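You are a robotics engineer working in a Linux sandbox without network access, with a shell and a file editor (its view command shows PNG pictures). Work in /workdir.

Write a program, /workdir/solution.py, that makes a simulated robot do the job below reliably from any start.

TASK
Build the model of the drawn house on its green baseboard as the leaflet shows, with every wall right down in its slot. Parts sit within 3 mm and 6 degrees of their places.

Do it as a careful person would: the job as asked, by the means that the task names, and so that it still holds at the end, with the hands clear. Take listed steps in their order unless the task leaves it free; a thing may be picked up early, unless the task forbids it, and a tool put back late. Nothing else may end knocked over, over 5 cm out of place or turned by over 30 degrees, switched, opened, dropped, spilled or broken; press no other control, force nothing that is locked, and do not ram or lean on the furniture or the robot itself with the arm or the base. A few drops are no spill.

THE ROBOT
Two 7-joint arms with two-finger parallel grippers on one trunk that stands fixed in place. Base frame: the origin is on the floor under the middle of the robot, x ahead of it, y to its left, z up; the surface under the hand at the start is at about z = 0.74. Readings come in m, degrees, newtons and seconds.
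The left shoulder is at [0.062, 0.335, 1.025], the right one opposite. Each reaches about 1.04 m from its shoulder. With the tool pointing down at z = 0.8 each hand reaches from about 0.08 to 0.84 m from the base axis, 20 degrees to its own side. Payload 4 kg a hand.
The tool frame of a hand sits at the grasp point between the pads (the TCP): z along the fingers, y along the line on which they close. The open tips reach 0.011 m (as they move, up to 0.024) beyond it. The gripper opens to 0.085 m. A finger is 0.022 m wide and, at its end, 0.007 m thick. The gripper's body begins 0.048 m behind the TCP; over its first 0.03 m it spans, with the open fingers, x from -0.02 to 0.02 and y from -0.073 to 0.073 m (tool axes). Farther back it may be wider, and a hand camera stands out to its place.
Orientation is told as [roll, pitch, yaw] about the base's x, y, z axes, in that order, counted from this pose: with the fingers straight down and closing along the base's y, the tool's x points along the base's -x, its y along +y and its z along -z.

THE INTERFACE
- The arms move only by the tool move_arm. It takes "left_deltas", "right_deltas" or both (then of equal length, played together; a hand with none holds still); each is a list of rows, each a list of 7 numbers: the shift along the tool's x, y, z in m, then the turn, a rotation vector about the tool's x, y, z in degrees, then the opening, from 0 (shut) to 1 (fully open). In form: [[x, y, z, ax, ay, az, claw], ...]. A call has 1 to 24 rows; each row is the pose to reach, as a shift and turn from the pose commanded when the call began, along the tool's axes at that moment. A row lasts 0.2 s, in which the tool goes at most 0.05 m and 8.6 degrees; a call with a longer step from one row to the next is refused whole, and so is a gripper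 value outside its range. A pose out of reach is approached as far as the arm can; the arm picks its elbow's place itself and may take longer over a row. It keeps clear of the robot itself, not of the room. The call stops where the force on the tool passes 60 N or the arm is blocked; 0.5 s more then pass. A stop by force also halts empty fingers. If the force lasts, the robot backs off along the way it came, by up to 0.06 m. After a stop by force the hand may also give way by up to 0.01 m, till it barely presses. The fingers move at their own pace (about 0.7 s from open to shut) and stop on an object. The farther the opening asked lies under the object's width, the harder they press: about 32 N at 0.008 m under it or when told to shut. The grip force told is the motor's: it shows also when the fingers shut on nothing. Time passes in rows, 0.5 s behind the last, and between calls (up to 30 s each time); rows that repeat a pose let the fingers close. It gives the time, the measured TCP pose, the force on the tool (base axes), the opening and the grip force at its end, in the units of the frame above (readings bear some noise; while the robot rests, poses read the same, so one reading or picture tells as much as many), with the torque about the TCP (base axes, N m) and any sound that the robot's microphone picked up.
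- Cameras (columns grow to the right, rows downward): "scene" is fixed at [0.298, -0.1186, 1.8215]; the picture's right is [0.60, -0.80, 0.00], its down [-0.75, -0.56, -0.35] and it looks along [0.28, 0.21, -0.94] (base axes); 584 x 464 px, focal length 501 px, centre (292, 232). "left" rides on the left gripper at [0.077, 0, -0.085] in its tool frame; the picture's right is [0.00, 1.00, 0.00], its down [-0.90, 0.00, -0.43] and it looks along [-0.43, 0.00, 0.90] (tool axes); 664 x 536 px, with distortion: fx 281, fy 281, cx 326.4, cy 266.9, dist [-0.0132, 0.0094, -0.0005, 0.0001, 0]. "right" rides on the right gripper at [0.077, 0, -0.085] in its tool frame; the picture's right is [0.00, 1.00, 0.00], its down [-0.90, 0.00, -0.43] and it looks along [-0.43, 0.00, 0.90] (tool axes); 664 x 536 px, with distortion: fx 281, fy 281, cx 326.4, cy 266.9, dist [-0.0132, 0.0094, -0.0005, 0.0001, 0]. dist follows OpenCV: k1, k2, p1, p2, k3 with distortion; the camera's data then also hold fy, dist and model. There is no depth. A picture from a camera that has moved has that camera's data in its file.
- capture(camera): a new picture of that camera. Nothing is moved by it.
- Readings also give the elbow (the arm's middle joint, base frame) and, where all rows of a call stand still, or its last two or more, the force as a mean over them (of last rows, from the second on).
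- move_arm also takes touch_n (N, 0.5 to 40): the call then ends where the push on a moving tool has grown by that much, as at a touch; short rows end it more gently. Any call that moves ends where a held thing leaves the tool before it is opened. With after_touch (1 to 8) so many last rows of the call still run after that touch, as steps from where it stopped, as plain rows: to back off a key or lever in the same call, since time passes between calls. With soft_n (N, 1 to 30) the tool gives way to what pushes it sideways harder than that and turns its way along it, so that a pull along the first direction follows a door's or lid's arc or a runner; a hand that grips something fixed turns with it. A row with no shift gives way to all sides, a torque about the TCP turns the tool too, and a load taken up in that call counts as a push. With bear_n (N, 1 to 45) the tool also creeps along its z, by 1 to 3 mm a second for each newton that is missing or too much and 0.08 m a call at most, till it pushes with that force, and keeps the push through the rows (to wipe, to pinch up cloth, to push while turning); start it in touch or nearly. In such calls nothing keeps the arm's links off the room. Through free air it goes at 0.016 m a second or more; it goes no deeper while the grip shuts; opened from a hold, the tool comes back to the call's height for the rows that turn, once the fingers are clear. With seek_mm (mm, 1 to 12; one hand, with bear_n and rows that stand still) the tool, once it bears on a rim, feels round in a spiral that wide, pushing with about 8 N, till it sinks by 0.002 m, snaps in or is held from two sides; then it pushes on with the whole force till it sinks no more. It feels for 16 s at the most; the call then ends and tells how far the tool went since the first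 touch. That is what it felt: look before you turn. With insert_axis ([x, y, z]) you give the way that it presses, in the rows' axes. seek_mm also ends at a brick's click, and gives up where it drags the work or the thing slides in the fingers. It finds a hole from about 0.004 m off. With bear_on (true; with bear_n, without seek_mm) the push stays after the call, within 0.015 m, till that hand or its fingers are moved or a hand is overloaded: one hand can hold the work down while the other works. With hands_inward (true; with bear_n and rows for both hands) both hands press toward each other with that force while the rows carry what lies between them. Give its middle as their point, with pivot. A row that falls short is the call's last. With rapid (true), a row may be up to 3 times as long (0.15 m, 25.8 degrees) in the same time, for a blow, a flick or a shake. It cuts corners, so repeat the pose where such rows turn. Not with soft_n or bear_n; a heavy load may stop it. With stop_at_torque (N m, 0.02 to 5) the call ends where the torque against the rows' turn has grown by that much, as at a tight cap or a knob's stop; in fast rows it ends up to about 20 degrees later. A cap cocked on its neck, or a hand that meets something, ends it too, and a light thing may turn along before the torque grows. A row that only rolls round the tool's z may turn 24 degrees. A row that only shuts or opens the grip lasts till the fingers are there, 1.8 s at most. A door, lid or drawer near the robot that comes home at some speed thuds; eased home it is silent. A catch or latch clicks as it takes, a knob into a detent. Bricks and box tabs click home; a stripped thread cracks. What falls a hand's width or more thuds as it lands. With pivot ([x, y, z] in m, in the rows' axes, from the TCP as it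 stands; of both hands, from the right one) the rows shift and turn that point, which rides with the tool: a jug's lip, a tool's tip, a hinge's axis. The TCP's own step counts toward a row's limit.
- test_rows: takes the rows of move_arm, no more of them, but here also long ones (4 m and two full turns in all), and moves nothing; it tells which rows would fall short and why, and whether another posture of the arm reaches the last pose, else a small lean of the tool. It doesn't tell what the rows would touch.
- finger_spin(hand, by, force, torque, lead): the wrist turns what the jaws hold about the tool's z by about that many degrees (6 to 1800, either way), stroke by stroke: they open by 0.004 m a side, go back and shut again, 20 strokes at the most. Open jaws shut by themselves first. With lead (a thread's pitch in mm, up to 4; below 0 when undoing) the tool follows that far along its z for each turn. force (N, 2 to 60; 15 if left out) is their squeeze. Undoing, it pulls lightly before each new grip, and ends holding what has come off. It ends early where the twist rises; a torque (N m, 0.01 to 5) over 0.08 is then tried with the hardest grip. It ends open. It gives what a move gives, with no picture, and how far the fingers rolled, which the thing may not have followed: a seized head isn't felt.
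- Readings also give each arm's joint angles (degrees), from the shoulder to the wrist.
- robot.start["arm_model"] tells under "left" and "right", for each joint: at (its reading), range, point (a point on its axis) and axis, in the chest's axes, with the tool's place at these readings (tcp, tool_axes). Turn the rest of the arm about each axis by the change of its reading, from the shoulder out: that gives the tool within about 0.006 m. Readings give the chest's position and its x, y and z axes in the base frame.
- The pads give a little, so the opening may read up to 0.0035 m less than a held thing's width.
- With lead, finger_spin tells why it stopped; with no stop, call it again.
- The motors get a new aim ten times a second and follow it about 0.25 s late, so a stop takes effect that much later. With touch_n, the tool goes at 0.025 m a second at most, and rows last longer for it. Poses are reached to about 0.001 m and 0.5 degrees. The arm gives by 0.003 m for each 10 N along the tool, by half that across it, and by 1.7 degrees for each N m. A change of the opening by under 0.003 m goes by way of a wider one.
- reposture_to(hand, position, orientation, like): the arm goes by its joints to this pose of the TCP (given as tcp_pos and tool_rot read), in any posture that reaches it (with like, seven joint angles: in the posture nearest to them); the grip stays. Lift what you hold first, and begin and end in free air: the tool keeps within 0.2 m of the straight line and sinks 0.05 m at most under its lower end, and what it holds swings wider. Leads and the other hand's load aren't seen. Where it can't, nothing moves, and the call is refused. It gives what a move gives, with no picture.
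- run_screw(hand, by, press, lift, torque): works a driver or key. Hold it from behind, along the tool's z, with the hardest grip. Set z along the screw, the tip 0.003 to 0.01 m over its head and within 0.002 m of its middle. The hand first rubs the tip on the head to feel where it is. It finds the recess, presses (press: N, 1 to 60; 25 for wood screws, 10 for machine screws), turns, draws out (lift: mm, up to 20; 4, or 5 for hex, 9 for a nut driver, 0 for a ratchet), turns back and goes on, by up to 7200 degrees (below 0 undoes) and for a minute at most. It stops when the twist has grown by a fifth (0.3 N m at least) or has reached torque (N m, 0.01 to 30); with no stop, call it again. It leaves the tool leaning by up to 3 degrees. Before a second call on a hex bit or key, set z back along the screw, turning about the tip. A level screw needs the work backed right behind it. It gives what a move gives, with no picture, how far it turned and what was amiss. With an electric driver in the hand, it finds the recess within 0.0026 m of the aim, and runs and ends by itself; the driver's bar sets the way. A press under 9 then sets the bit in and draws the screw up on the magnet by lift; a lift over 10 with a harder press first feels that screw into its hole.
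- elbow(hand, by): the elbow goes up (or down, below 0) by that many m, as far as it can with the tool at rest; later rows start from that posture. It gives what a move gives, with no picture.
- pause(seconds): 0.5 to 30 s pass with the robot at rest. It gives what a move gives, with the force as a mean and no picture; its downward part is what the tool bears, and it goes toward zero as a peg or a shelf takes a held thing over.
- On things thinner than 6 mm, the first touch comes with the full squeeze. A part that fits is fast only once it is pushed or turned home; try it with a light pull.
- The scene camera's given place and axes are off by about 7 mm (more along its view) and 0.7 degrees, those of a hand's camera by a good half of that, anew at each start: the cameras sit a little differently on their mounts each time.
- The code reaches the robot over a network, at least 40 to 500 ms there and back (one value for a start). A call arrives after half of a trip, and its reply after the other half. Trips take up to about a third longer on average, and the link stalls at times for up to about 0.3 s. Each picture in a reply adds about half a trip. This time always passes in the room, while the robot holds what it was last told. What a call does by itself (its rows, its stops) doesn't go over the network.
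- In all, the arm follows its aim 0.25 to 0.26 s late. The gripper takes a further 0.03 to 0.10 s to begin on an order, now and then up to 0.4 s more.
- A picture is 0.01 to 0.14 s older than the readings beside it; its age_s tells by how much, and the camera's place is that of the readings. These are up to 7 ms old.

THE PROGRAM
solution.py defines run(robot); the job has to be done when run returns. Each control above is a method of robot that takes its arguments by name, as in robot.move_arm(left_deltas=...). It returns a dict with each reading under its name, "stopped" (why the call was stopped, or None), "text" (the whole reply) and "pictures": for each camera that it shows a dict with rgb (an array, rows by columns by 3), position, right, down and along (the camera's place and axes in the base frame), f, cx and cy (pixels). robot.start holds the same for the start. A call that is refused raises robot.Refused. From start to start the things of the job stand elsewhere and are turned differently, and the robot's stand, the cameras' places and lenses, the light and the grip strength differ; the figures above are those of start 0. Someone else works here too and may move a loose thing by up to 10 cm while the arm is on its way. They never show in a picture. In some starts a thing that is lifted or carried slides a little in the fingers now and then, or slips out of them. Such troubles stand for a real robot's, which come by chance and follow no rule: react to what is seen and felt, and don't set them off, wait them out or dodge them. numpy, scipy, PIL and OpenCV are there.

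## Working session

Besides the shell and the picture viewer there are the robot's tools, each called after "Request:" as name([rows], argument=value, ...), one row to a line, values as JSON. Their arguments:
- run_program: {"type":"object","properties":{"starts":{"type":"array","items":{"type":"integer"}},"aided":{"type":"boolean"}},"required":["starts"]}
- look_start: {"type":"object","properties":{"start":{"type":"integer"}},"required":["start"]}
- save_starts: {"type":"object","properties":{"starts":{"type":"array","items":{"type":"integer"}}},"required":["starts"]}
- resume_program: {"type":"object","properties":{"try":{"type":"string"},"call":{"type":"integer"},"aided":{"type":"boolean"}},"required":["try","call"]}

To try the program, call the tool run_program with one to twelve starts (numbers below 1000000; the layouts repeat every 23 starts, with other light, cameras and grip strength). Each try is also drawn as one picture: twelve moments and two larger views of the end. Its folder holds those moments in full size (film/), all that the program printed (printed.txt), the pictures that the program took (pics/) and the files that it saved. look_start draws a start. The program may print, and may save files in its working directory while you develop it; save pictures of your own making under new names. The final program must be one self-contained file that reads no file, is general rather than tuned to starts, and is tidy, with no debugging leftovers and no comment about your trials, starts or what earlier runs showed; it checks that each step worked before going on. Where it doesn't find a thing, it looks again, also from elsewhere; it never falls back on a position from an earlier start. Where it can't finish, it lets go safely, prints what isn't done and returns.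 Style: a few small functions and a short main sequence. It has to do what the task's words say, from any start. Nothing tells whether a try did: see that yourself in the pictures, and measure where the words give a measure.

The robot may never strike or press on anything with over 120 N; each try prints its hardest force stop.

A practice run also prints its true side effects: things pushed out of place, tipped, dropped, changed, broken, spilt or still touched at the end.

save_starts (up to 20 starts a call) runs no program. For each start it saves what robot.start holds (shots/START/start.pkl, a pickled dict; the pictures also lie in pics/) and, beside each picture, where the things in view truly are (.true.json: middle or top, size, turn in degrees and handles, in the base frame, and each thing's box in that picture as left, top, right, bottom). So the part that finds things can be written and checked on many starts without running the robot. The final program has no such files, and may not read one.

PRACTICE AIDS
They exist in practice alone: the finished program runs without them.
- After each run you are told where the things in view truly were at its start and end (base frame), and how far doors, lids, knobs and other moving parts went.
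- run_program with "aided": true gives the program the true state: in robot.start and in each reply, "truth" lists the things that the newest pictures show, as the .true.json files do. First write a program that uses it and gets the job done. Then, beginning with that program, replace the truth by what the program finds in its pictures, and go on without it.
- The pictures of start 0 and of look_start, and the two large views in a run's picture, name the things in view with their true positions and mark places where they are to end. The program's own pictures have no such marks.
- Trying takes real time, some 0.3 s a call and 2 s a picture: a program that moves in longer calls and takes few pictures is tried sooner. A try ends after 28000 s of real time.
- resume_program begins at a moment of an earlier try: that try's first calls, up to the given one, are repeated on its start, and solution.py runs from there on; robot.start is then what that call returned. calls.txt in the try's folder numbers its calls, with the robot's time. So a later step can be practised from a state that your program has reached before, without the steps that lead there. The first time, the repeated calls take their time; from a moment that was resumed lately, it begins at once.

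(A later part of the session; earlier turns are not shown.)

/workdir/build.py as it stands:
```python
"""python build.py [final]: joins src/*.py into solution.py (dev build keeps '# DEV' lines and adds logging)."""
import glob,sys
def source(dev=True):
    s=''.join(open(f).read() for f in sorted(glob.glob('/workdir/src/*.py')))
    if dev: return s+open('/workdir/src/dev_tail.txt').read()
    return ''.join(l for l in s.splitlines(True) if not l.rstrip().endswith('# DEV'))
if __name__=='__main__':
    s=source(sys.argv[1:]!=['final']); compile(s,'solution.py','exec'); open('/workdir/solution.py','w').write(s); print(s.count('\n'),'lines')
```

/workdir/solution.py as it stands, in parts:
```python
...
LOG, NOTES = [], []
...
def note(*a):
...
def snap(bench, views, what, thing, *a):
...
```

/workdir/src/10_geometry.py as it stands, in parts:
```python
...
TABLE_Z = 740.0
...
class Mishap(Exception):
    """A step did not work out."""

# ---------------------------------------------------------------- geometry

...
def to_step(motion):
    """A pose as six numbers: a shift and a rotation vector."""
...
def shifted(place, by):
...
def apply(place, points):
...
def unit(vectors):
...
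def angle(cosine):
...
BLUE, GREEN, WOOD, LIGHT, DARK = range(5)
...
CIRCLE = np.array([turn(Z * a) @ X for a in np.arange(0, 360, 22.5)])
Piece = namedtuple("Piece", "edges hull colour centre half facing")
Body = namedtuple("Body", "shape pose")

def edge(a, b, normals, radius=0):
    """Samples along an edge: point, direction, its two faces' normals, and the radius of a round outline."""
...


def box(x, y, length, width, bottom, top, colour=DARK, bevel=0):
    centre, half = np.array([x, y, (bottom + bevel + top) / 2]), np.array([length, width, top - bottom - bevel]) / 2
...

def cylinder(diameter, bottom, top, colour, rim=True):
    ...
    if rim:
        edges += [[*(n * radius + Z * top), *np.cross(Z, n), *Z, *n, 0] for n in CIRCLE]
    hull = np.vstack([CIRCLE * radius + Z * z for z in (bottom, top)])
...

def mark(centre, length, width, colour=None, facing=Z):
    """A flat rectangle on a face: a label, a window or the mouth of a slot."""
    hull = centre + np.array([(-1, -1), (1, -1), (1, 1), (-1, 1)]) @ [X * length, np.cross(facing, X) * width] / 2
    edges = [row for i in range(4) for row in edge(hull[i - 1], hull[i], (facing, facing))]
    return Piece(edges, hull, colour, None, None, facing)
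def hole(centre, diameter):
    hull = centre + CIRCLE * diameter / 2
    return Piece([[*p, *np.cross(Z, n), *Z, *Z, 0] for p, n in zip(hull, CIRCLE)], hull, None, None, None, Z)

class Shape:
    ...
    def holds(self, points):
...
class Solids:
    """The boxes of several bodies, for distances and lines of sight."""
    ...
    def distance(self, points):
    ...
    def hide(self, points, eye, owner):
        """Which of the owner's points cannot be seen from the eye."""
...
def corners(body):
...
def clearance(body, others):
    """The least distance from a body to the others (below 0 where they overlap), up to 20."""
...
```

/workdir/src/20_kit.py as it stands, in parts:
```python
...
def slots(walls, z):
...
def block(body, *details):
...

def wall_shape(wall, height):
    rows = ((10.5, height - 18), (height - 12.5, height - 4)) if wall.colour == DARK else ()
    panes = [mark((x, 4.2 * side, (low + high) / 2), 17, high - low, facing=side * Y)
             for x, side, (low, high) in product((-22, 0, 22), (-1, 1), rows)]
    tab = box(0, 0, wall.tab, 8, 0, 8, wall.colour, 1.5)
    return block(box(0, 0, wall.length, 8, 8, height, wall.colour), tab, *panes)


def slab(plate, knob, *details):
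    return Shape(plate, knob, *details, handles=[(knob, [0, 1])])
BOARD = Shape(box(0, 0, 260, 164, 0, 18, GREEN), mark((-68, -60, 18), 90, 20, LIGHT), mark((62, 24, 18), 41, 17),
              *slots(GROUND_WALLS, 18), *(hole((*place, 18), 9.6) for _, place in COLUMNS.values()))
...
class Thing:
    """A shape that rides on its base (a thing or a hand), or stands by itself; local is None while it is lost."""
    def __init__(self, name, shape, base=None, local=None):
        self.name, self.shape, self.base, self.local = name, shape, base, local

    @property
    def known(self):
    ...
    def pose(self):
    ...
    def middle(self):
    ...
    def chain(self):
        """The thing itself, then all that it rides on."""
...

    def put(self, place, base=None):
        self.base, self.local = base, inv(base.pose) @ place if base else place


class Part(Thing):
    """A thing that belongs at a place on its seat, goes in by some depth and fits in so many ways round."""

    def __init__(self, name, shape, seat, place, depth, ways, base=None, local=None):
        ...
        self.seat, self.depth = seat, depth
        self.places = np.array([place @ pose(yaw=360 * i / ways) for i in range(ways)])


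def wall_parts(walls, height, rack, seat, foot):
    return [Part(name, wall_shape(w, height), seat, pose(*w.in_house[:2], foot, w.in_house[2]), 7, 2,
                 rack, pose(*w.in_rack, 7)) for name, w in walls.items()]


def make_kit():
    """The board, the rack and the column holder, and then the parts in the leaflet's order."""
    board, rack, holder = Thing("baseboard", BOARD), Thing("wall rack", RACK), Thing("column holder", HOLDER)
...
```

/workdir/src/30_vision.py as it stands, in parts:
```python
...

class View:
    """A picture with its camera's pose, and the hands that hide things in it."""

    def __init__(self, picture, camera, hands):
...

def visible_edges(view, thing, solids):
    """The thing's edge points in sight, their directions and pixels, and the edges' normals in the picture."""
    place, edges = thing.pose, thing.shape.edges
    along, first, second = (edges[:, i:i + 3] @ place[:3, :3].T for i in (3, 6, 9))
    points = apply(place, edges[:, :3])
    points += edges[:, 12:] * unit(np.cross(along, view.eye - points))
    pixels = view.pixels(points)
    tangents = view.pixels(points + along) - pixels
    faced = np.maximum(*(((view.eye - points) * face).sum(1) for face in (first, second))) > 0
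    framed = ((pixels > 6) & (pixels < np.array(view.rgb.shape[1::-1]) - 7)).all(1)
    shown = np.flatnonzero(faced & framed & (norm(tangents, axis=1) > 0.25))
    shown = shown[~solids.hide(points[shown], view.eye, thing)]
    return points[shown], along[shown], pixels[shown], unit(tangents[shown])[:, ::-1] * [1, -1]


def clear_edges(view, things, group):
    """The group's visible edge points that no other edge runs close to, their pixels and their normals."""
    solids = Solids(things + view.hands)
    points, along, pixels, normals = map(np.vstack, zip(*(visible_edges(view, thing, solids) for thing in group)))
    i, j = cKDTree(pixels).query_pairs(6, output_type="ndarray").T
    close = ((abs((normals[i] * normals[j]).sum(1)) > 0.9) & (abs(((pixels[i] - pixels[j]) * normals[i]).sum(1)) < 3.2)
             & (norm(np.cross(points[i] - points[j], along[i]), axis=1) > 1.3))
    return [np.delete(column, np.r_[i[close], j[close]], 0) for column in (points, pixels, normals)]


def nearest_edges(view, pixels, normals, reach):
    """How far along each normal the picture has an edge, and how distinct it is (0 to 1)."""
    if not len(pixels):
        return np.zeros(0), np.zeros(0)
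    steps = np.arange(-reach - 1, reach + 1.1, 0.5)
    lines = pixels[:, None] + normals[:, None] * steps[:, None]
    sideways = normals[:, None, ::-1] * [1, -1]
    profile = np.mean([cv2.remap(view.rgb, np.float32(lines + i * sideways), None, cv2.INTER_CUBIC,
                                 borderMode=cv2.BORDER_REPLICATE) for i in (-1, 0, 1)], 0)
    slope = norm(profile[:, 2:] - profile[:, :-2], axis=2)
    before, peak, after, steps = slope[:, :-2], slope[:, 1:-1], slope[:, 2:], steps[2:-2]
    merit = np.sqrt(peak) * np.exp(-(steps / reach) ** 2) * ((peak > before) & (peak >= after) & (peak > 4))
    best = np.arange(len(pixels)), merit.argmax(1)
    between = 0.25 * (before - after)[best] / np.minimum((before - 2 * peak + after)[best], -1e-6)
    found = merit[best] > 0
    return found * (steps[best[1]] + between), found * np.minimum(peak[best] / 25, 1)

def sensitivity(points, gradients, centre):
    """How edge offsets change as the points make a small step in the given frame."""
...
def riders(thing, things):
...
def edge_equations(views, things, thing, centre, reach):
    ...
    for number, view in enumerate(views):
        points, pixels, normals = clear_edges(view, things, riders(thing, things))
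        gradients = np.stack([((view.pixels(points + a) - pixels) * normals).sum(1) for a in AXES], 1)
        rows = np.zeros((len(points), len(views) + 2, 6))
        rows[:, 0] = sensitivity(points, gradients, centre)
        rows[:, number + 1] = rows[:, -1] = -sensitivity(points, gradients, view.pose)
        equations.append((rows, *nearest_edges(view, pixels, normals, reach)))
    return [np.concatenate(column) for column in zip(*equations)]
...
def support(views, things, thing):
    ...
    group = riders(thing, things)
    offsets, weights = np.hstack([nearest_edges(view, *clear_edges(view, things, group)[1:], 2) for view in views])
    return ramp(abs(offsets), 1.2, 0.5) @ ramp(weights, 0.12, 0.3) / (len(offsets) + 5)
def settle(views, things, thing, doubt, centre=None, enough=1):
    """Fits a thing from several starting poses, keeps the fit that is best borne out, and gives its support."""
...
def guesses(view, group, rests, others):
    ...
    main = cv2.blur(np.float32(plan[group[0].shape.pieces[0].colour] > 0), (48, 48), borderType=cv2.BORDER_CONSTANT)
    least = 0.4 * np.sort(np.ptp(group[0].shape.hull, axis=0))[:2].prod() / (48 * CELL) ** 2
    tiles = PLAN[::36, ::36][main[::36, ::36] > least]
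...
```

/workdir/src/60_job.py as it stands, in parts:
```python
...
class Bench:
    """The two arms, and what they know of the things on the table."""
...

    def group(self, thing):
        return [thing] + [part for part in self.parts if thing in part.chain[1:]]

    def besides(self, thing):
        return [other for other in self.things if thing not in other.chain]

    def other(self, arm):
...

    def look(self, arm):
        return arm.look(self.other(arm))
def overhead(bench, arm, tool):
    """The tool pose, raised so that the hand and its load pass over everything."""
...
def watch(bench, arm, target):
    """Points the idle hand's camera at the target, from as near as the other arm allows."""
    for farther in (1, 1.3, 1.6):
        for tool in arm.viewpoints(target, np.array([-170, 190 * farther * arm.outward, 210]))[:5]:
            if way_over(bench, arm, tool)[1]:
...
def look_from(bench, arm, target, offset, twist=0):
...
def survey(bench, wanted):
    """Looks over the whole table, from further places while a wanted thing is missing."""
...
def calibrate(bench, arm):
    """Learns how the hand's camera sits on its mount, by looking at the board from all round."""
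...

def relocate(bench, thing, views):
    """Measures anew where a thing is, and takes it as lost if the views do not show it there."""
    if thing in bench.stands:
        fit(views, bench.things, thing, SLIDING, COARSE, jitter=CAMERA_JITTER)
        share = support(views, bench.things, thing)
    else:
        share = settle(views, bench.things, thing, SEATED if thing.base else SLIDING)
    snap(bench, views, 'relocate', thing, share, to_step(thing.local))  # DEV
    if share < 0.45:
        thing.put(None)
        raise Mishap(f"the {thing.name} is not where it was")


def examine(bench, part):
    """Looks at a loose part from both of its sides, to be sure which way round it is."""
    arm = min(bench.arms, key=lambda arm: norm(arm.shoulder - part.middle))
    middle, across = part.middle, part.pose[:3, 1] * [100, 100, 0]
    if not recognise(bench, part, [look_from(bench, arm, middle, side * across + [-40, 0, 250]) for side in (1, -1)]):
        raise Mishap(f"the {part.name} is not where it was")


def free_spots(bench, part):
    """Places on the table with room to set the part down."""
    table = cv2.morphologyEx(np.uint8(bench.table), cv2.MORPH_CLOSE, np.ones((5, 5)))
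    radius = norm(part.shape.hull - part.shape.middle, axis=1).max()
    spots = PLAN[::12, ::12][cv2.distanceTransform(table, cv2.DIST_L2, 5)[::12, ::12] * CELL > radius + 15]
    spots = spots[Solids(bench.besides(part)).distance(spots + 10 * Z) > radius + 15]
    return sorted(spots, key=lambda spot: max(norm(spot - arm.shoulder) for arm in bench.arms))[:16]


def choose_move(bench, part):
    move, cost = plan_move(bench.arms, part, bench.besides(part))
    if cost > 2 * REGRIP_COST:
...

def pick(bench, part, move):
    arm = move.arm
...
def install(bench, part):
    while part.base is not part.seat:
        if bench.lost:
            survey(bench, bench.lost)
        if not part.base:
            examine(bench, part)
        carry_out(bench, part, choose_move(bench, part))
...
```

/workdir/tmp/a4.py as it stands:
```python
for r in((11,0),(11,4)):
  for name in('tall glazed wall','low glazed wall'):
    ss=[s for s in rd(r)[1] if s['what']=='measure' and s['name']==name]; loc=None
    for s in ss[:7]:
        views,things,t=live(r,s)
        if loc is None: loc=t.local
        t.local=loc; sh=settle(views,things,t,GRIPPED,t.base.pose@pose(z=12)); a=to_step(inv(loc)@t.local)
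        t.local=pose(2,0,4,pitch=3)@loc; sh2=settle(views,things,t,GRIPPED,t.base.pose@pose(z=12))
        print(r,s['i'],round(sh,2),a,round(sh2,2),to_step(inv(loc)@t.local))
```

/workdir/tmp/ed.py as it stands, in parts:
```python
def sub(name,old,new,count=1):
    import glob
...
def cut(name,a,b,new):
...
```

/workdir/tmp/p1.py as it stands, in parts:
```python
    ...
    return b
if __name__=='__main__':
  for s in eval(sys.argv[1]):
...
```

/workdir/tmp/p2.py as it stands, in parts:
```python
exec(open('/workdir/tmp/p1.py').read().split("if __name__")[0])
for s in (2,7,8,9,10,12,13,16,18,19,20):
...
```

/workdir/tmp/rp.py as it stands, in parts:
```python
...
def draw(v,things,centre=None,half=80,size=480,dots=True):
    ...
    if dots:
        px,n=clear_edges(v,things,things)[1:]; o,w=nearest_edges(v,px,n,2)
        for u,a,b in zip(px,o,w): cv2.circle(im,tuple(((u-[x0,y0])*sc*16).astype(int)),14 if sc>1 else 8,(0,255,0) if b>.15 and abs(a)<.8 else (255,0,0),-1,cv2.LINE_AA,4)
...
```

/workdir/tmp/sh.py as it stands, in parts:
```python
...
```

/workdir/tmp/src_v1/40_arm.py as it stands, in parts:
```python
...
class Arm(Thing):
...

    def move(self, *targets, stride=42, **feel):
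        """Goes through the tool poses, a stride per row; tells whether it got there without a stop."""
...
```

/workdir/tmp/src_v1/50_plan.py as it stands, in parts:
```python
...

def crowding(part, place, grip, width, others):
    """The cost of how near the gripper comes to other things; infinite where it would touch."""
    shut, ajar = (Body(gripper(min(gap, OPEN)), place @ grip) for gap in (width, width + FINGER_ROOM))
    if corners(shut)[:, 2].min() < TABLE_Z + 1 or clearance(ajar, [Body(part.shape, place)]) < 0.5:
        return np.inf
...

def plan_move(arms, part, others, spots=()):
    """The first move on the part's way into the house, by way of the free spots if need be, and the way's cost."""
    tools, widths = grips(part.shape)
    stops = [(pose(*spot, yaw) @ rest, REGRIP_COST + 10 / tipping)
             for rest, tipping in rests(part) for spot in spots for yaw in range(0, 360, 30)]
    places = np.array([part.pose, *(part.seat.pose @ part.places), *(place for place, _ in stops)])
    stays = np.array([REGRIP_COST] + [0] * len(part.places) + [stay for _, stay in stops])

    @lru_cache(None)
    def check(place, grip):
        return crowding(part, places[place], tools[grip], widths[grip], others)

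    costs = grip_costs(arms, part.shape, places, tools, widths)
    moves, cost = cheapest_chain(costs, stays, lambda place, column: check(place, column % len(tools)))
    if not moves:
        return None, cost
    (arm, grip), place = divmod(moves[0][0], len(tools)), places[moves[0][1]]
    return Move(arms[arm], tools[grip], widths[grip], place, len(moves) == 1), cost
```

View /workdir/tmp/a.png

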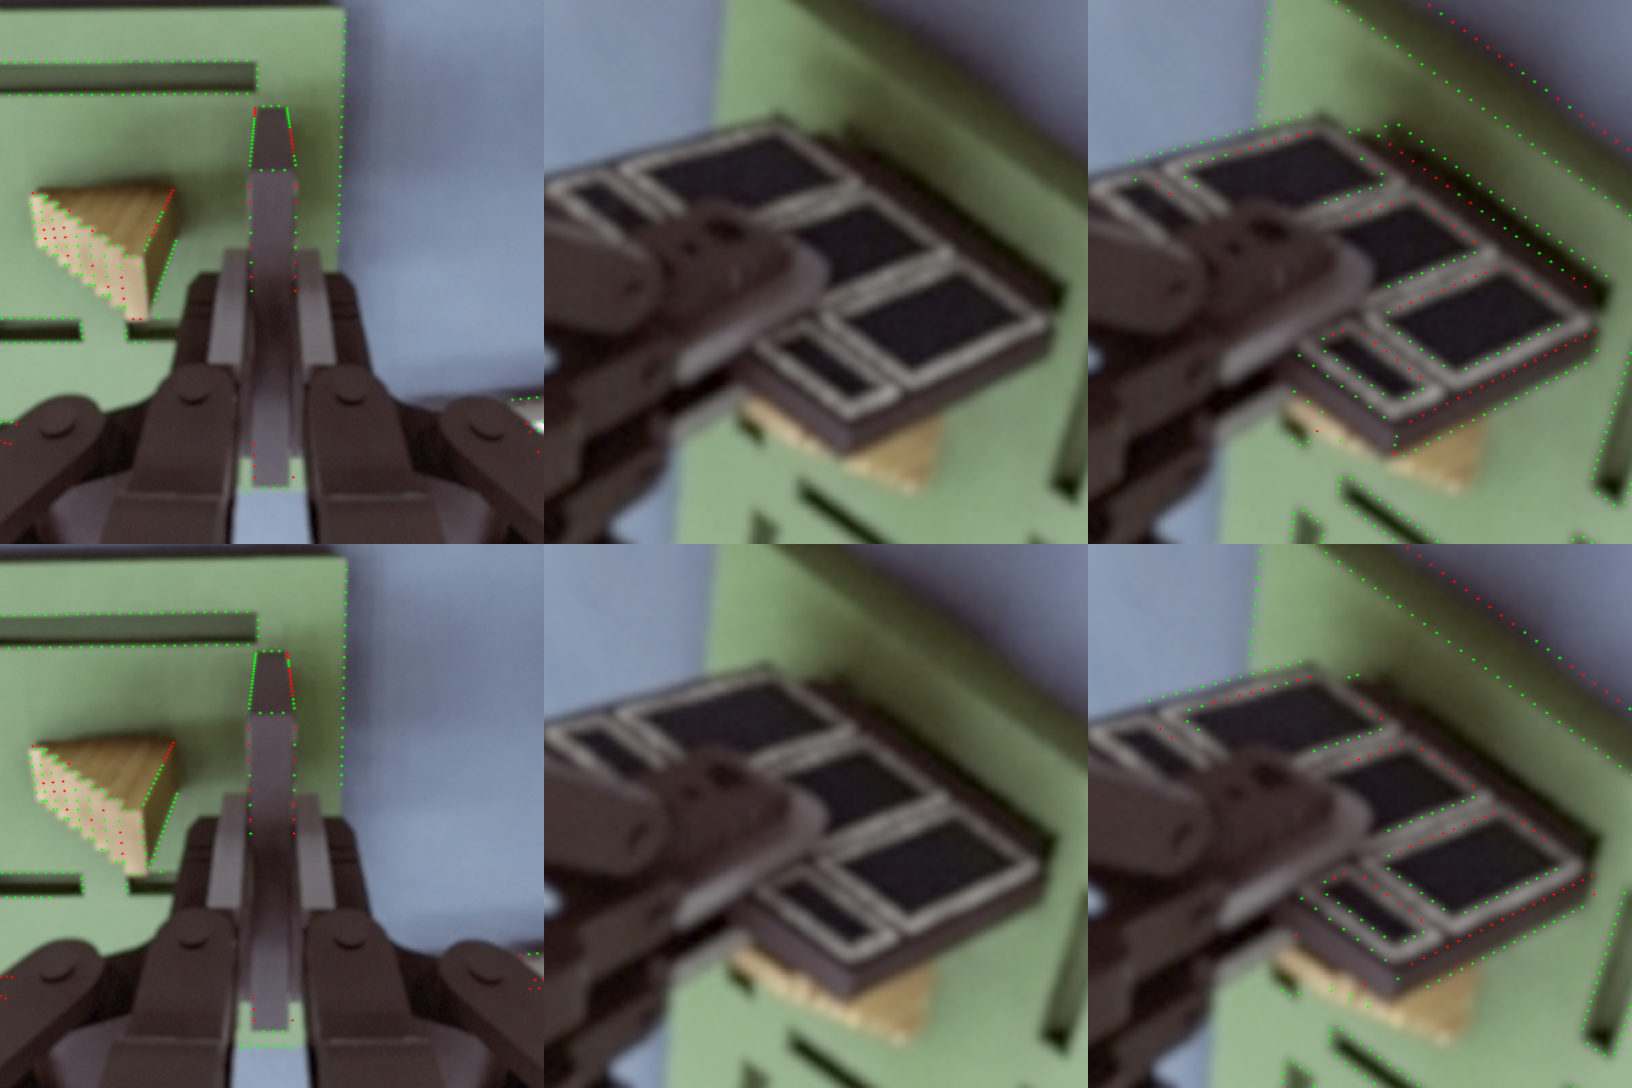

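```bash
cd /workdir && cat > tmp/e1.py <<'E'
import sys; sys.path.insert(0,'/workdir/tmp')
from ed import *
cut('geometry','def edge(','def box(','''def edge(a, b, normals, radius=0, bright=False):
    """Samples along an edge: point, direction, its faces' normals, a round outline's radius, if it is a bright line."""
    points = np.linspace(a, b, max(1, round(norm(b - a) / 3)) + 2)[1:-1]
    return [[*p, *unit(b - a), *normals[0], *normals[1], radius, bright] for p in points]


''')
sub('geometry','*Z, *n, 0] for n in CIRCLE]','*Z, *n, 0, False] for n in CIRCLE]')
sub('geometry','''    return Piece([[*p, *np.cross(Z, n), *Z, *Z, 0] for p, n in zip(hull, CIRCLE)], hull, None, None, None, Z)''','''    edges = [[*p, *np.cross(Z, n), *Z, *Z, 0, False] for p, n in zip(hull, CIRCLE)]
    return Piece(edges, hull, None, None, None, Z)''')
sub('geometry','def mark(centre, length, width, colour=None, facing=Z):','def mark(centre, length, width, colour=None, facing=Z, bright=False):')
sub('geometry','(facing, facing))]','(facing, facing), 0, bright)]')
cut('kit','def wall_shape(','def slab(','''def wall_shape(wall, height):
    glazed = wall.colour == DARK
    frames = [mark((0, 4.3 * side, height / 2 + 3.3), 63, height - 12.5, None, side * Y, True) for side in (-1, 1)]
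    return block(box(0, 0, wall.length, 8.4 if glazed else 8, 8, height, wall.colour),
                 box(0, 0, wall.tab, 8, 0, 8, wall.colour, 1.5), *frames * glazed)


''')
cut('vision','def visible_edges(','def sensitivity(','''def visible_edges(view, thing, solids):
    """The thing's edge points that are in sight."""
    place, edges = thing.pose, thing.shape.edges
    along, first, second = (edges[:, i:i + 3] @ place[:3, :3].T for i in (3, 6, 9))
    points = apply(place, edges[:, :3])
    points += edges[:, 12:13] * unit(np.cross(along, view.eye - points))
    pixels = view.pixels(points)
    tangents = view.pixels(points + along) - pixels
    faced = np.maximum(*(((view.eye - points) * face).sum(1) for face in (first, second))) > 0
    framed = ((pixels > 6) & (pixels < np.array(view.rgb.shape[1::-1]) - 7)).all(1)
    shown = np.flatnonzero(faced & framed & (norm(tangents, axis=1) > 0.25))
    shown = shown[~solids.hide(points[shown], view.eye, thing)]
    return [column[shown] for column in (points, along, pixels, unit(tangents)[:, ::-1] * [1, -1], edges[:, 13] > 0)]


def clear_edges(view, things, group):
    """The group's visible edge points that no other edge runs close to in the picture."""
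    solids = Solids(things + view.hands)
    edges = [np.concatenate(column) for column in zip(*(visible_edges(view, thing, solids) for thing in group))]
    points, along, pixels, normals, bright = edges
    i, j = cKDTree(pixels).query_pairs(6, output_type="ndarray").T
    close = ((abs((normals[i] * normals[j]).sum(1)) > 0.9) & (abs(((pixels[i] - pixels[j]) * normals[i]).sum(1)) < 3.2)
             & (norm(np.cross(points[i] - points[j], along[i]), axis=1) > 1.3))
    clear = bright | ~np.isin(range(len(points)), [i[close], j[close]])
    return Edges(*(column[clear] for column in edges))


def nearest_edges(view, edges, reach):
    """How far along each edge point's normal the picture has an edge, and how distinct it is (0 to 1)."""
    if not len(edges.points):
        return np.zeros(0), np.zeros(0)
    steps = np.arange(-reach - 2, reach + 2.1, 0.5)
    lines = edges.pixels[:, None] + edges.normals[:, None] * steps[:, None]
    sideways = edges.normals[:, None, ::-1] * [1, -1]
    profile = np.mean([cv2.remap(view.rgb, np.float32(lines + i * sideways), None, cv2.INTER_CUBIC,
                                 borderMode=cv2.BORDER_REPLICATE) for i in (-1, 0, 1)], 0)
    ridge = (2 * profile[:, 3:-3] - profile[:, 6:] - profile[:, :-6]).mean(2)
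    contrast = np.where(edges.bright[:, None], ridge, norm(profile[:, 4:-2] - profile[:, 2:-4], axis=2))
    before, peak, after, steps = contrast[:, :-2], contrast[:, 1:-1], contrast[:, 2:], steps[4:-4]
    merit = np.sqrt(abs(peak)) * np.exp(-(steps / reach) ** 2) * ((peak > before) & (peak >= after) & (peak > 4))
    best = np.arange(len(merit)), merit.argmax(1)
    between = 0.25 * (before - after)[best] / np.minimum((before - 2 * peak + after)[best], -1e-6)
    found = merit[best] > 0
    return found * (steps[best[1]] + between), found * np.minimum(peak[best] / 25, 1)


''')
sub('vision','''        points, pixels, normals = clear_edges(view, things, riders(thing, things))
        gradients = np.stack([((view.pixels(points + a) - pixels) * normals).sum(1) for a in AXES], 1)
        rows = np.zeros((len(points), len(views) + 2, 6))
        rows[:, 0] = sensitivity(points, gradients, centre)
        rows[:, number + 1] = rows[:, -1] = -sensitivity(points, gradients, view.pose)
        equations.append((rows, *nearest_edges(view, pixels, normals, reach)))''','''        edges = clear_edges(view, things, riders(thing, things))
        gradients = ((view.pixels(edges.points + AXES[:, None]) - edges.pixels) * edges.normals).sum(2).T
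        rows = np.zeros((len(gradients), len(views) + 2, 6))
        rows[:, 0] = sensitivity(edges.points, gradients, centre)
        rows[:, number + 1] = rows[:, -1] = -sensitivity(edges.points, gradients, view.pose)
        equations.append((rows, *nearest_edges(view, edges, reach)))''')
sub('vision','nearest_edges(view, *clear_edges(view, things, group)[1:], 2)','nearest_edges(view, clear_edges(view, things, group), 2)')
sub('vision','\n\nclass View:','Edges = namedtuple("Edges", "points along pixels normals bright")\n\n\nclass View:')
sub('vision','least = 0.4 *','least = 0.3 *')
E
python tmp/e1.py; sed -i 's/px,n=clear_edges(v,things,things)\[1:\]; o,w=nearest_edges(v,px,n,2)/e=clear_edges(v,things,things); px=e.pixels; o,w=nearest_edges(v,e,2)/' tmp/rp.py; python tmp/sh.py "exec(open('tmp/a4.py').read())"
```

```text
(11, 0) 81 0.69 [-0.74  0.28 -0.25  0.15  0.37  0.03] 0.69 [-0.58  0.3  -0.27  0.16  0.31  0.08]
(11, 0) 85 0.64 [-0.55 -0.04  0.36  0.16  0.3  -0.19] 0.64 [-0.52 -0.    0.31  0.17  0.28 -0.22]
(11, 0) 88 0.63 [-0.38 -0.14  0.3   0.16  0.19 -0.27] 0.63 [-0.32 -0.11  0.24  0.17  0.14 -0.32]
(11, 0) 91 0.64 [-0.55 -0.04 -0.27  0.19  0.23 -0.32] 0.64 [-0.53 -0.02 -0.3   0.2   0.21 -0.34]
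(11, 0) 94 0.6 [-0.45 -0.21  0.59  0.07  0.26 -0.37] 0.59 [-0.43 -0.19  0.53  0.08  0.24 -0.39]
(11, 0) 99 0.68 [-0.51  0.09  0.65  0.35  0.39 -0.3 ] 0.67 [-0.46  0.06  0.62  0.33  0.35 -0.35]
(11, 0) 102 0.62 [-0.37 -0.04  0.06  0.19  0.13 -0.33] 0.62 [-0.28 -0.   -0.02  0.21  0.05 -0.37]
(11, 4) 78 0.79 [ 0.14 -0.14  0.14 -0.    0.13  0.02] 0.79 [ 0.12 -0.1   0.12  0.02  0.15  0.05]
(11, 4) 82 0.82 [-0.19  0.76 -0.03  0.37  0.16  0.  ] 0.82 [-0.2   0.8  -0.04  0.44  0.21 -0.01]
(11, 4) 85 0.75 [-0.3   0.67 -0.08  0.29  0.27 -0.01] 0.75 [-0.31  0.69 -0.11  0.29  0.26  0.01]
(11, 4) 88 0.78 [-0.02  0.44 -0.15  0.17  0.06  0.13] 0.78 [-0.02  0.46 -0.18  0.17  0.07  0.15]
(11, 4) 91 0.78 [-0.16  0.24 -0.06  0.22  0.43  0.2 ] 0.78 [-0.19  0.29 -0.11  0.25  0.45  0.22]
(11, 4) 449 0.83 [ 0.08 -0.11  0.11 -0.05  0.1  -0.09] 0.82 [ 0.02 -0.09  0.08 -0.02  0.15 -0.03]
(11, 4) 453 0.9 [-0.19 -0.16  0.39 -0.02  0.16 -0.06] 0.88 [-0.25 -0.12  0.34 -0.03  0.23  0.05]
(11, 4) 456 0.9 [-0.3  -0.11  0.03 -0.    0.19 -0.08] 0.89 [-0.3  -0.02 -0.02  0.06  0.23 -0.08]
(11, 4) 459 0.89 [ 0.   -0.03 -0.24  0.01  0.11 -0.07] 0.89 [-0.02 -0.01 -0.27  0.02  0.14 -0.03]
```

```bash
cd /workdir && cat > tmp/e1.py <<'E'
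import sys; sys.path.insert(0,'/workdir/tmp')
from ed import *
cut('kit','def wall_shape(','def slab(','''def wall_shape(wall, height):
    frames = [mark((0, 4.3 * side, height / 2 + 3.3), 63, height - 12.5, facing=side * Y, bright=True)
              for side in (-1, 1) if wall.colour == DARK]
    tab = box(0, 0, wall.tab, 8, 0, 8, wall.colour, bevel=1.5)
    return block(box(0, 0, wall.length, 8, 8, height, wall.colour), tab, *frames)


''')
cut('arm','    def move(self','    def look(self','''    def play(self, tools, **feel):
        """Plays one row per tool pose; tells whether the hand got there without a stop."""
        steps = [to_step(inv(self.pose) @ tool) for tool in tools]
        rows = [[*map(float, step[:3] / 1000), *map(float, step[3:]), self.opening / OPEN] for step in steps]
        reply = self.robot.move_arm(**{f"{self.name}_deltas": rows}, **feel)
        self.read(reply)
        return not reply["stopped"] and "out of reach" not in reply["text"]

    def move(self, *targets, stride=42, **feel):
        """Goes through the tool poses, a stride per row; tells whether the hand got there without a stop."""
        path = [self.pose]
        for target in targets:
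            path += between(path[-1], self.within_reach(target), stride)
        return all(self.play(path[first:first + 24], **feel) for first in range(1, len(path), 24))

    def seek(self):
        """Feels round for the hole under what the hand holds."""
        self.play([self.pose] * 2, bear_n=10, seek_mm=3, insert_axis=(-self.pose[2, :3]).tolist())

    def set_fingers(self, opening):
        self.opening = float(min(opening, OPEN))
        self.play([self.pose] * 3)

    def raise_elbow(self):
        """Takes the posture that all later moves assume: elbow up, and the wrist in the middle of its range."""
        self.read(self.robot.reposture_to(hand=self.name, position=[0.46, 0.33 * self.outward, 1.03],
                                          orientation=[0, 0, 180], like=[0, 14, 0, 93, 0, 73, 0]))

''')
cut('plan','def plan_move(',None,'''def plan_move(arms, part, others, spots=()):
    """The first move on the part's way into the house, by way of the free spots if need be, and the way's cost."""
    tools, widths = grips(part.shape)
    held = part.base in arms
    if held:
        tools, widths = np.r_[[inv(part.local)], tools], np.r_[round(part.base.gap), widths]
    stops = [(pose(*spot, yaw) @ rest, REGRIP_COST + 10 / tipping)
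             for rest, tipping in rests(part) for spot in spots for yaw in range(0, 360, 30)]
    places = np.array([part.pose, *(part.seat.pose @ part.places), *(place for place, _ in stops)])
    stays = np.array([REGRIP_COST] + [0] * len(part.places) + [stay for _, stay in stops])

    @lru_cache(None)
    def check(place, grip):
        return crowding(part, places[place], tools[grip], widths[grip], others, taken=held and grip == 0)

    costs = grip_costs(arms, part.shape, places, tools, widths)
    if held:
        costs[0] = np.where(np.arange(costs.shape[1]) == arms.index(part.base) * len(tools), 0, np.inf)
    moves, cost = cheapest_chain(costs, stays, lambda place, column: check(place, column % len(tools)))
    if not moves:
        return None, cost
    (arm, grip), place = divmod(moves[0][0], len(tools)), places[moves[0][1]]
    return Move(arms[arm], tools[grip], widths[grip], place, len(moves) == 1), cost


''')
sub('plan','def crowding(part, place, grip, width, others):','def crowding(part, place, grip, width, others, taken):')
sub('plan','< TABLE_Z + 1 or clearance(ajar, [Body(part.shape, place)]) < 0.5:','< TABLE_Z + 1 or not taken and clearance(ajar, [Body(part.shape, place)]) < 0.5:')
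sub('job','''    def group(self, thing):
        return [thing] + [part for part in self.parts if thing in part.chain[1:]]
''','''    def group(self, thing):
        return [thing] + [part for part in self.parts if thing in part.chain[1:]]

    def load(self, arm):
        return next((part for part in self.parts if part.base is arm), None)
''')
sub('job','''    for farther in (1, 1.3, 1.6):
        for tool in arm.viewpoints(target, np.array([-170, 190 * farther * arm.outward, 210]))[:5]:''','''    for back, aside in ((150, 150), (170, 190), (170, 250), (170, 310)):
        for tool in arm.viewpoints(target, np.array([-back, aside * arm.outward, 200]))[:5]:''')
cut('job','def relocate(','def examine(','''def relocate(bench, thing, views):
    """Measures anew where a thing is, and takes it as lost if the views do not show it there."""
    stand = thing in bench.stands
    share = settle(views, bench.things, thing, SEATED if thing.base else SLIDING, enough=0.75 if stand else 0.9)
    if stand:
        fit(views, bench.things, thing, SLIDING, LOCAL, jitter=CAMERA_JITTER)
    snap(bench, views, 'relocate', thing, share, to_step(thing.local))  # DEV
    if share < 0.45:
        thing.lose()
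        raise Mishap(f"the {thing.name} is not where it was")


def sight(bench, part, arms):
    """Takes a picture with each of the hands, and measures the part and the stand that it is on."""
    views = [bench.look(arm) for arm in arms]
    for thing in dict.fromkeys([part.chain[-1], part]):
        relocate(bench, thing, views)


''')
sub('kit','''    def put(self, place, base=None):
        self.base, self.local = base, inv(base.pose) @ place if base else place
''','''    def put(self, place, base=None):
        self.base, self.local = base, inv(base.pose) @ place if base else place

    def lose(self):
        self.last_seen = self.pose
        self.put(None)
''')
sub('kit','''        self.name, self.shape, self.base, self.local = name, shape, base, local
''','''        self.name, self.shape, self.base, self.local = name, shape, base, local
        self.last_seen = None
''')
cut('job','def pick(',None,'''def remoteness(bench, place):
    """How far a board at that place would have the plane of its back wall from the better shoulder."""
    return min(abs(apply(inv(place), arm.shoulder)[1] - 64) - 8 * arm.outward for arm in bench.arms)


def draw_board_nearer(bench):
    """Pulls the baseboard a little by its back edge, if the arms could hardly reach its back slots."""
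    board, others, pulls = bench.board, bench.besides(bench.board), []
    if remoteness(bench, board.pose) < 695:
        return
    for arm, nearer, skew, spin, lean in product(bench.arms, range(8, 37, 4), (-1, 0, 1), (-90, 90), (10, 20, 30)):
        place = board.pose @ pose(y=-nearer, yaw=skew * nearer / 4)
        hook = pose(roll=lean) @ pose(yaw=spin) @ DOWN
        outline = apply(hook, gripper(OPEN).edges[:, :3])
        tips = outline[outline[:, 2] < outline[:, 2].min() + 14]
        hook = shifted(hook, [0, 82, 4] - tips.min(0) * [0, 1, 1])
        tools = np.array([board.pose @ shifted(hook, 6 * Y), place @ hook, place @ shifted(hook, 6 * Y)])
        if min(clearance(Body(BOARD, place), others), clearance(Body(gripper(OPEN), tools[0]), others)) > 5:
            pulls.append((max(remoteness(bench, place), 660) + nearer / 2 + arm.strain(tools).sum(), arm, tools))
    if pulls:
        _, arm, (behind, pulled, free) = min(pulls, key=lambda pull: pull[0])
        note('pull', arm.name, remoteness(bench, board.pose), _, to_step(behind), to_step(pulled))  # DEV
        travel(bench, arm, shifted(behind, 60 * Z))
        relocate(bench, board, [bench.look(arm)])
        if not arm.move(behind, stride=5, touch_n=5):
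            raise Mishap("the fingers met something behind the baseboard")
        arm.move(pulled, free, stride=2, touch_n=25)
        travel(bench, arm, shifted(free, 100 * Z))
        relocate(bench, board, [bench.look(arm)])


def pick(bench, part, move):
    arm = move.arm
    travel(bench, arm, shifted(part.pose @ move.grip, 60 * Z))
    sight(bench, part, [arm])
    tool = part.pose @ move.grip
    arm.opening = min(move.width + FINGER_ROOM, OPEN)
    if not (arm.move(shifted(tool, 32 * Z), stride=15) and arm.move(tool, stride=4, touch_n=5)):
        raise Mishap(f"the fingers met something above the {part.name}")
    arm.set_fingers(0)
    note('at grip', to_step(inv(tool) @ arm.pose), arm.gap)  # DEV
    if abs(arm.gap - move.width) > 4:
        raise Mishap(f"the fingers missed the {part.name}")
    part.origin = Thing("origin", part.shape, part.base, part.local)
    part.base, part.local = arm, inv(move.grip)
    if not arm.move(shifted(arm.pose, 12 * Z), stride=4):
        raise Mishap(f"the {part.name} did not come up")


def measure(bench, arm, part, goal):
    """Measures with both cameras where the goal is, and how the part sits in the fingers."""
    if arm.gap < 4:
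        raise Mishap(f"the {part.name} slipped out of the fingers")
    views = [bench.look(arm), bench.look(bench.other(arm))]
    if goal.base:
        relocate(bench, goal.chain[-1], views)
    before = part.local  # DEV
    share = settle(views, bench.things, part, GRIPPED, arm.pose @ pose(z=12))
    snap(bench, views, 'measure', part, share, to_step(inv(goal.pose) @ part.pose), 'slip', to_step(inv(before) @ part.local), 'gap', arm.gap)  # DEV
    if share < 0.4:
        raise Mishap(f"cannot see how the {part.name} sits in the fingers")


def bring(arm, part, goal, *offsets, **how):
    return arm.move(*(shifted(goal.pose, offset) @ inv(part.local) for offset in offsets), **how)


def roomy_side(bench, part, goal):
    """A small shift that keeps the part off its neighbours while it goes down past them."""
    shifts = [np.zeros(3), *(3 * CIRCLE[::2] @ goal.pose[:3, :3].T * [1, 1, 0])]
    ghosts = [Body(part.shape, shifted(goal.pose, shift + (part.depth + 5) * Z)) for shift in shifts]
    return shifts[np.argmax([min(3.5, clearance(ghost, bench.besides(part))) for ghost in ghosts])]


def hover(bench, arm, part, goal, height):
    """Carries the part over its goal, sets it straight there, and lowers it to that height."""
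    aside = roomy_side(bench, part, goal)
    travel(bench, arm, shifted(goal.pose, aside + (height + 18) * Z) @ inv(part.local))
    watch(bench, bench.other(arm), goal.middle)
    measure(bench, arm, part, goal)
    level = max(part.middle[2] - goal.middle[2] - 8, height)
    if not bring(arm, part, goal, aside + level * Z, aside + height * Z, stride=5, touch_n=5):
        raise Mishap(f"the {part.name} met something on its way down")


def insert(bench, arm, part, goal, depth):
    """Lowers the part from just over its goal till it is right down."""
    for attempt in range(4):
        measure(bench, arm, part, goal)
        bring(arm, part, goal, (depth + 2.5) * Z, -3 * Z, stride=1.2, touch_n=8)
        note('down', to_step(inv(goal.pose) @ part.pose))  # DEV
        if attempt and part.middle[2] - goal.middle[2] > 2.2:
            arm.seek()
            note('seek', to_step(inv(goal.pose) @ part.pose)[:3])  # DEV
        if arm.gap > 4 and part.middle[2] - goal.middle[2] < 2.2:
            return
        bring(arm, part, goal, (depth + 6) * Z, stride=3)
    raise Mishap(f"the {part.name} does not go in")


def let_go(bench, arm):
    arm.set_fingers(arm.gap + FINGER_ROOM)
    arm.move(shifted(arm.pose, 30 * Z), overhead(bench, arm, shifted(arm.pose, 60 * Z)), stride=15)
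    arm.set_fingers(OPEN)


def put_down(bench, part, goal):
    arm, depth = part.base, part.depth if goal.base else 0
    hover(bench, arm, part, goal, depth + 8)
    insert(bench, arm, part, goal, depth)
    part.put(goal.pose, goal.base)
    bench.skyline = max(bench.skyline, corners(part)[:, 2].max())
    let_go(bench, arm)
    sight(bench, part, bench.arms)
    note('placed', part.name, to_step(inv(goal.pose) @ part.pose))  # DEV


def find_fallen(bench, part):
    spot = apply(part.last_seen, part.shape.middle) * [1, 1, 0] + (TABLE_Z + 20) * Z
    arm = min(bench.arms, key=lambda arm: norm(arm.shoulder - spot))
    views = [look_from(bench, arm, spot, offset) for offset in ((20, 0, 260), (-50, 130, 230), (-160, 0, 220), (-50, -130, 230))]
    part.put(part.last_seen)
    snap(bench, views, 'fallen', part)
    raise SystemExit


def install(bench, part):
    while not part.in_place:
        if not part.known and part.origin:
            find_fallen(bench, part)
        if bench.lost:
            survey(bench, bench.lost)
        if not part.base:
            examine(bench, part)
        move = choose_move(bench, part)
        goal = Thing("goal", part.shape)
        goal.put(move.place, part.seat if move.final else None)
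        if part.base is not move.arm:
            pick(bench, part, move)
        put_down(bench, part, goal)
        if move.final and not part.in_place:
            raise Mishap(f"the {part.name} does not sit right")


def back_off(bench):
    """Lifts both hands clear after a mishap, and notes what they have dropped."""
    for arm in bench.arms:
        if bench.load(arm) and arm.gap < 4:
            bench.load(arm).lose()
        if not bench.load(arm) and arm.opening < OPEN:
            let_go(bench, arm)
        arm.move(overhead(bench, arm, arm.pose), stride=10)


def persist(bench, step, *details):
    """Does a step, and does it again after a mishap."""
    for _ in range(4):
        try:
            return step(bench, *details)
        except Mishap as mishap:
            note('MISHAP', mishap)  # DEV
            back_off(bench)
    step(bench, *details)


def get_ready(bench):
    for arm in bench.arms:
        arm.raise_elbow()
    survey(bench, [bench.board])
    for arm in bench.arms:
        calibrate(bench, arm)
    survey(bench, bench.lost)


def run(robot):
    bench = Bench(robot)
    persist(bench, get_ready)
    persist(bench, draw_board_nearer)
    for part in bench.parts:
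        persist(bench, install, part)
    for arm in bench.arms:
        travel(bench, arm, arm.rest)
    note('END ok')
''')
sub('job','''    board, others, pulls = bench.board, bench.besides(bench.board), []
''','''    if bench.lost:
        survey(bench, bench.lost)
    board, others, pulls = bench.board, bench.besides(bench.board), []
''')
sub('job',"arm.strain(tools).sum(), arm, tools))","arm.strain(tools).sum(), arm, tools, place))")
sub('job',"_, arm, (behind, pulled, free) =","_, arm, (behind, pulled, free), place =")
sub('job',"        travel(bench, arm, shifted(free, 100 * Z))","        board.put(place)\n        travel(bench, arm, shifted(free, 100 * Z))")
sub('job',"        if not part.base:\n","        if not part.base and not part.origin:\n")
sub('job',"    raise SystemExit","    raise ValueError('fallen')")
sub('kit','''        self.places = np.array([place @ pose(yaw=360 * i / ways) for i in range(ways)])
''','''        self.places = np.array([place @ pose(yaw=360 * i / ways) for i in range(ways)])
        self.origin = None

    @property
    def in_place(self):
        if self.base is not self.seat:
            return False
        offset = apply(self.local, self.shape.middle) - apply(self.places[0], self.shape.middle)
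        return norm(offset[:2]) < 2 and offset[2] < 1.5 and angle(self.local[2, 2]) < 3
''')
E
python tmp/e1.py; python build.py; python tmp/sh.py "exec(open('tmp/a4.py').read())" | cut -c1-60; cat > tmp/p3.py <<'E'
exec(open('/workdir/tmp/p1.py').read().split("if __name__")[0])
travel=relocate=lambda *a,**k:None; Arm.move=lambda *a,**k:True; Bench.look=lambda *a:None; survey=lambda *a:None
for s in range(23):
    b=setup(s); p0=b.board.pose; r0=remoteness(b,p0); draw_board_nearer(b)
    line=f'{s:2d} {r0:.0f}'
    if b.board.pose is not p0:
        line+=f' {remoteness(b,b.board.pose):.0f} {to_step(inv(p0)@b.board.pose)[[1,5]]} {NOTES[-1].split()[2]}'
        for p in b.parts:
            if p.known:
                try: m=choose_move(b,p); line+=' '+NOTES[-1].split('cost ')[1].split('.')[0]+'v'*(not m.final)
                except Mishap: line+=' X'
            p.put(p.seat.pose@p.places[0],p.seat)
    print(line,end='\n' if len(line)>9 else ' |')
E
python tmp/p3.py
```

```text
1239 lines
(11, 0) 81 0.77 [-0.69  0.18 -0.16  0.17  0.28 -0.18] 0.77 [
(11, 0) 85 0.72 [-0.52  0.07  0.32  0.16  0.25 -0.11] 0.72 [
(11, 0) 88 0.67 [-0.34 -0.06  0.25  0.12  0.17 -0.18] 0.68 [
(11, 0) 91 0.7 [-0.56  0.03 -0.3   0.15  0.24 -0.17] 0.7 [-0
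(11, 0) 94 0.62 [-0.43 -0.11  0.51  0.01  0.24 -0.28] 0.63 [
(11, 0) 99 0.74 [-0.47  0.11  0.59  0.25  0.35 -0.21] 0.74 [
(11, 0) 102 0.68 [-0.31  0.07 -0.01  0.18  0.09 -0.23] 0.67 
(11, 4) 78 0.81 [0.06 0.07 0.04 0.02 0.11 0.03] 0.81 [0.05 0
(11, 4) 82 0.83 [-0.22  0.78 -0.03  0.37  0.17  0.07] 0.83 [
(11, 4) 85 0.75 [-0.42  0.66 -0.04  0.21  0.49  0.08] 0.75 [
(11, 4) 88 0.79 [-0.2   0.44 -0.08  0.09  0.37  0.19] 0.8 [-
(11, 4) 91 0.77 [-0.3   0.74 -0.29  0.35  0.34  0.05] 0.77 [
(11, 4) 449 0.85 [0.03 0.03 0.04 0.   0.03 0.08] 0.85 [0.01 
(11, 4) 453 0.91 [-0.31 -0.09  0.32 -0.09  0.23  0.03] 0.91 
(11, 4) 456 0.9 [-0.32 -0.03 -0.02 -0.09  0.22 -0.06] 0.91 [
(11, 4) 459 0.9 [-0.05 -0.03 -0.24 -0.1   0.14 -0.1 ] 0.89 [
 0 678 | 1 661 | 2 707 680 [-12.   3.] left 0 1 1 0 1 3 0 0 0 0 0 3 1 1 1 0 4 7 6
 3 574 | 4 512 | 5 666 | 6 661 | 7 694 | 8 716 655 [-20.   5.] right 0 1 5 2 1 8 0 1 3 0 0 2 0 4 9 3 X 2 0 0
 9 690 |10 720 661 [-24.  -6.] right 0 2 8v 2 2 8 0 2 23v 0 0 1 0 5 8v 3 10v 2 1 0
11 632 |12 689 |13 701 660 [-20.  -5.] left 0 1 2 0 1 4 0 0 1 0 0 3 0 0 2 0 5 4 3 0
14 578 |15 623 |16 712 680 [-12.   3.] right 3 2 2 2 3 7 0 0 2 0 0 3 1 3 3 1 8 7 1 1
17 628 |18 689 |19 699 654 [-20.   5.] left 0 1 2 0 1 2 0 0 0 0 0 5 3 2 0 4 6v 4
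20 680 |21 526 |22 575 |
```

```bash
cd /workdir && cat > tmp/e1.py <<'E'
import sys; sys.path.insert(0,'/workdir/tmp')
from ed import *
cut('job','def free_spots(','def choose_move(','''def free_spots(bench, part):
    """Places to set the part down: on the table, and on the bare corner of the baseboard."""
    table = cv2.morphologyEx(np.uint8(bench.table), cv2.MORPH_CLOSE, np.ones((5, 5)))
    sizes = abs(part.shape.hull - part.shape.middle).max(0)
    spots = PLAN[::12, ::12][cv2.distanceTransform(table, cv2.DIST_L2, 5)[::12, ::12] * CELL > norm(sizes) + 15]
    spots = spots[Solids(bench.besides(part)).distance(spots + 10 * Z) > np.median(sizes) + 10]
    nearest = sorted(spots, key=lambda spot: max(norm(spot - arm.shoulder) for arm in bench.arms))
    return [apply(bench.board.pose, np.array([-70, -45, 18])), *nearest[:20]]


''')
sub('plan','''    places = np.array([part.pose,''','''    stops = [stop for stop in stops if clearance(Body(part.shape, shifted(stop[0], 8 * Z)), others) > 7]
    places = np.array([part.pose,''')
E
python tmp/e1.py; python build.py; (time python tmp/p3.py) 2>&1 | grep -v '^$' & python tmp/p1.py "[7,9,12,13,18,20]" > tmp/p1a.txt; wait; cat tmp/p1a.txt
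```

```text
1241 lines
 0 678 | 1 661 | 2 707 680 [-12.   3.] left 0 1 1 0 1 3 0 0 0 0 0 3 1 1 1 0 4 7 6
 3 574 | 4 512 | 5 666 | 6 661 | 7 694 | 8 716 655 [-20.   5.] right 0 1 5 2 1 8 0 1 3 0 0 2 0 4 7v 3 X 2 0 0
 9 690 |10 720 661 [-24.  -6.] right 0 2 8v 2 2 6v 0 2 7v 0 0 1 0 5 8v 3 9v 2 1 0
11 632 |12 689 |13 701 660 [-20.  -5.] left 0 1 2 0 1 4 0 0 1 0 0 3 0 0 2 0 5 4 3 0
14 578 |15 623 |16 712 680 [-12.   3.] right 3 2 2 2 3 7 0 0 2 0 0 3 1 3 3 1 8 7 1 1
17 628 |18 689 |19 699 654 [-20.   5.] left 0 1 2 0 1 2 0 0 0 0 0 5 3 2 0 4 6v 4
20 680 |21 526 |22 575 |
real	0m15.830s
user	0m15.217s
sys	0m0.336s
 7 s:L16/30(3) tgw:L8/23(3) spw:L70/22(3) adw:L8/23(2) aww:L8/8(3) lpw:L8/45(7) wew:L8/8(0) www:L8/8(0) wbw:L8/30(3) lc:L15/0(0) rc:L15/8(0) wd:R56/30(4) pd:L24/30(3) lgw:L8/30(2) suw:L8/15(4) lbw:L8/23(1) luw:L8/45(8) ws:R52/0L52/22(8) wr:L36/30(5) mr:R24/22(1) 3 s
 9 s:R16/22(1) tgw:R8/8(2) spw:L70/30(5) adw:L8/22(3) aww:R8/0(1) lpw:R8/38(5) wew:L8/8(0) www:L8/15(1) wbw:L8/38(5) lc:R15/0(0) rc:R15/0(0) wd:R14/22(2) pd:R24/0(0) lgw:L8/30(3) suw:L70/8R8/8(8) lbw:L8/30(2) luw:L8/15R8/23(8) ws:R52/23(3) wr:R36/15(1) mr:R24/8(0) 2 s
12 s:L16/0L16/22(6) tgw:L8/23(2) spw:L70/15(3) adw:L8/15(1) aww:L8/8(2) lpw:L8/45(5) wew:L8/8(0) www:L8/8(0) wbw:L8/23(2) lc:L15/0(0) rc:L15/7(0) wd:L14/38(4) pd:L24/30(3) lgw:L8/23(1) suw:L70/23(3) lbw:L8/15(1) luw:L8/45(6) ws:R52/0L52/15(7) wr:R36/38(5) mr:R24/22(2) 2 s
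13 s:L16/23(2) tgw:L8/15(2) spw:L70/15(3) adw:L8/8(1) aww:L8/0(1) lpw:L8/38(6) wew:L8/0(0) www:L8/0(0) wbw:L8/23(2) lc:L15/0(0) rc:L15/0(0) wd:R56/30(4) pd:R24/23(2) lgw:L8/23(1) suw:L8/8(3) lbw:L8/15(1) luw:L8/45(6) ws:R52/0L52/15(8) wr:R36/45(5) mr:R24/15(1) 1 s
18 s:R16/0(0) tgw:R8/8(2) spw:L8/15(1) adw:L8/22(2) aww:R8/0(2) lpw:R8/38(6) wew:L8/8(0) www:L8/15(1) wbw:L8/38(4) lc:R15/0(0) rc:R15/0(0) wd:R14/22(2) pd:R24/0(0) lgw:L8/30(3) suw:L8/15(1) lbw:L8/23(2) luw:L8/0R8/22(7) ws:R52/23(3) wr:R36/15(1) mr:R24/8(0) 1 s
20 s:R16/8(0) tgw:R8/8(1) spw:L8/30(4) adw:R8/23(3) aww:R8/0(1) lpw:FAIL wew:L8/15(1) www:L8/23(1) wbw:L8/38(4) lc:R15/0(0) rc:R15/0(0) wd:R56/15(3) pd:R24/8(1) lgw:R70/30(5) suw:L8/30(4) lbw:R8/22(2) luw:FAIL ws:R52/30(5) wr:R36/15(1) mr:R24/8(0) 2 s
```

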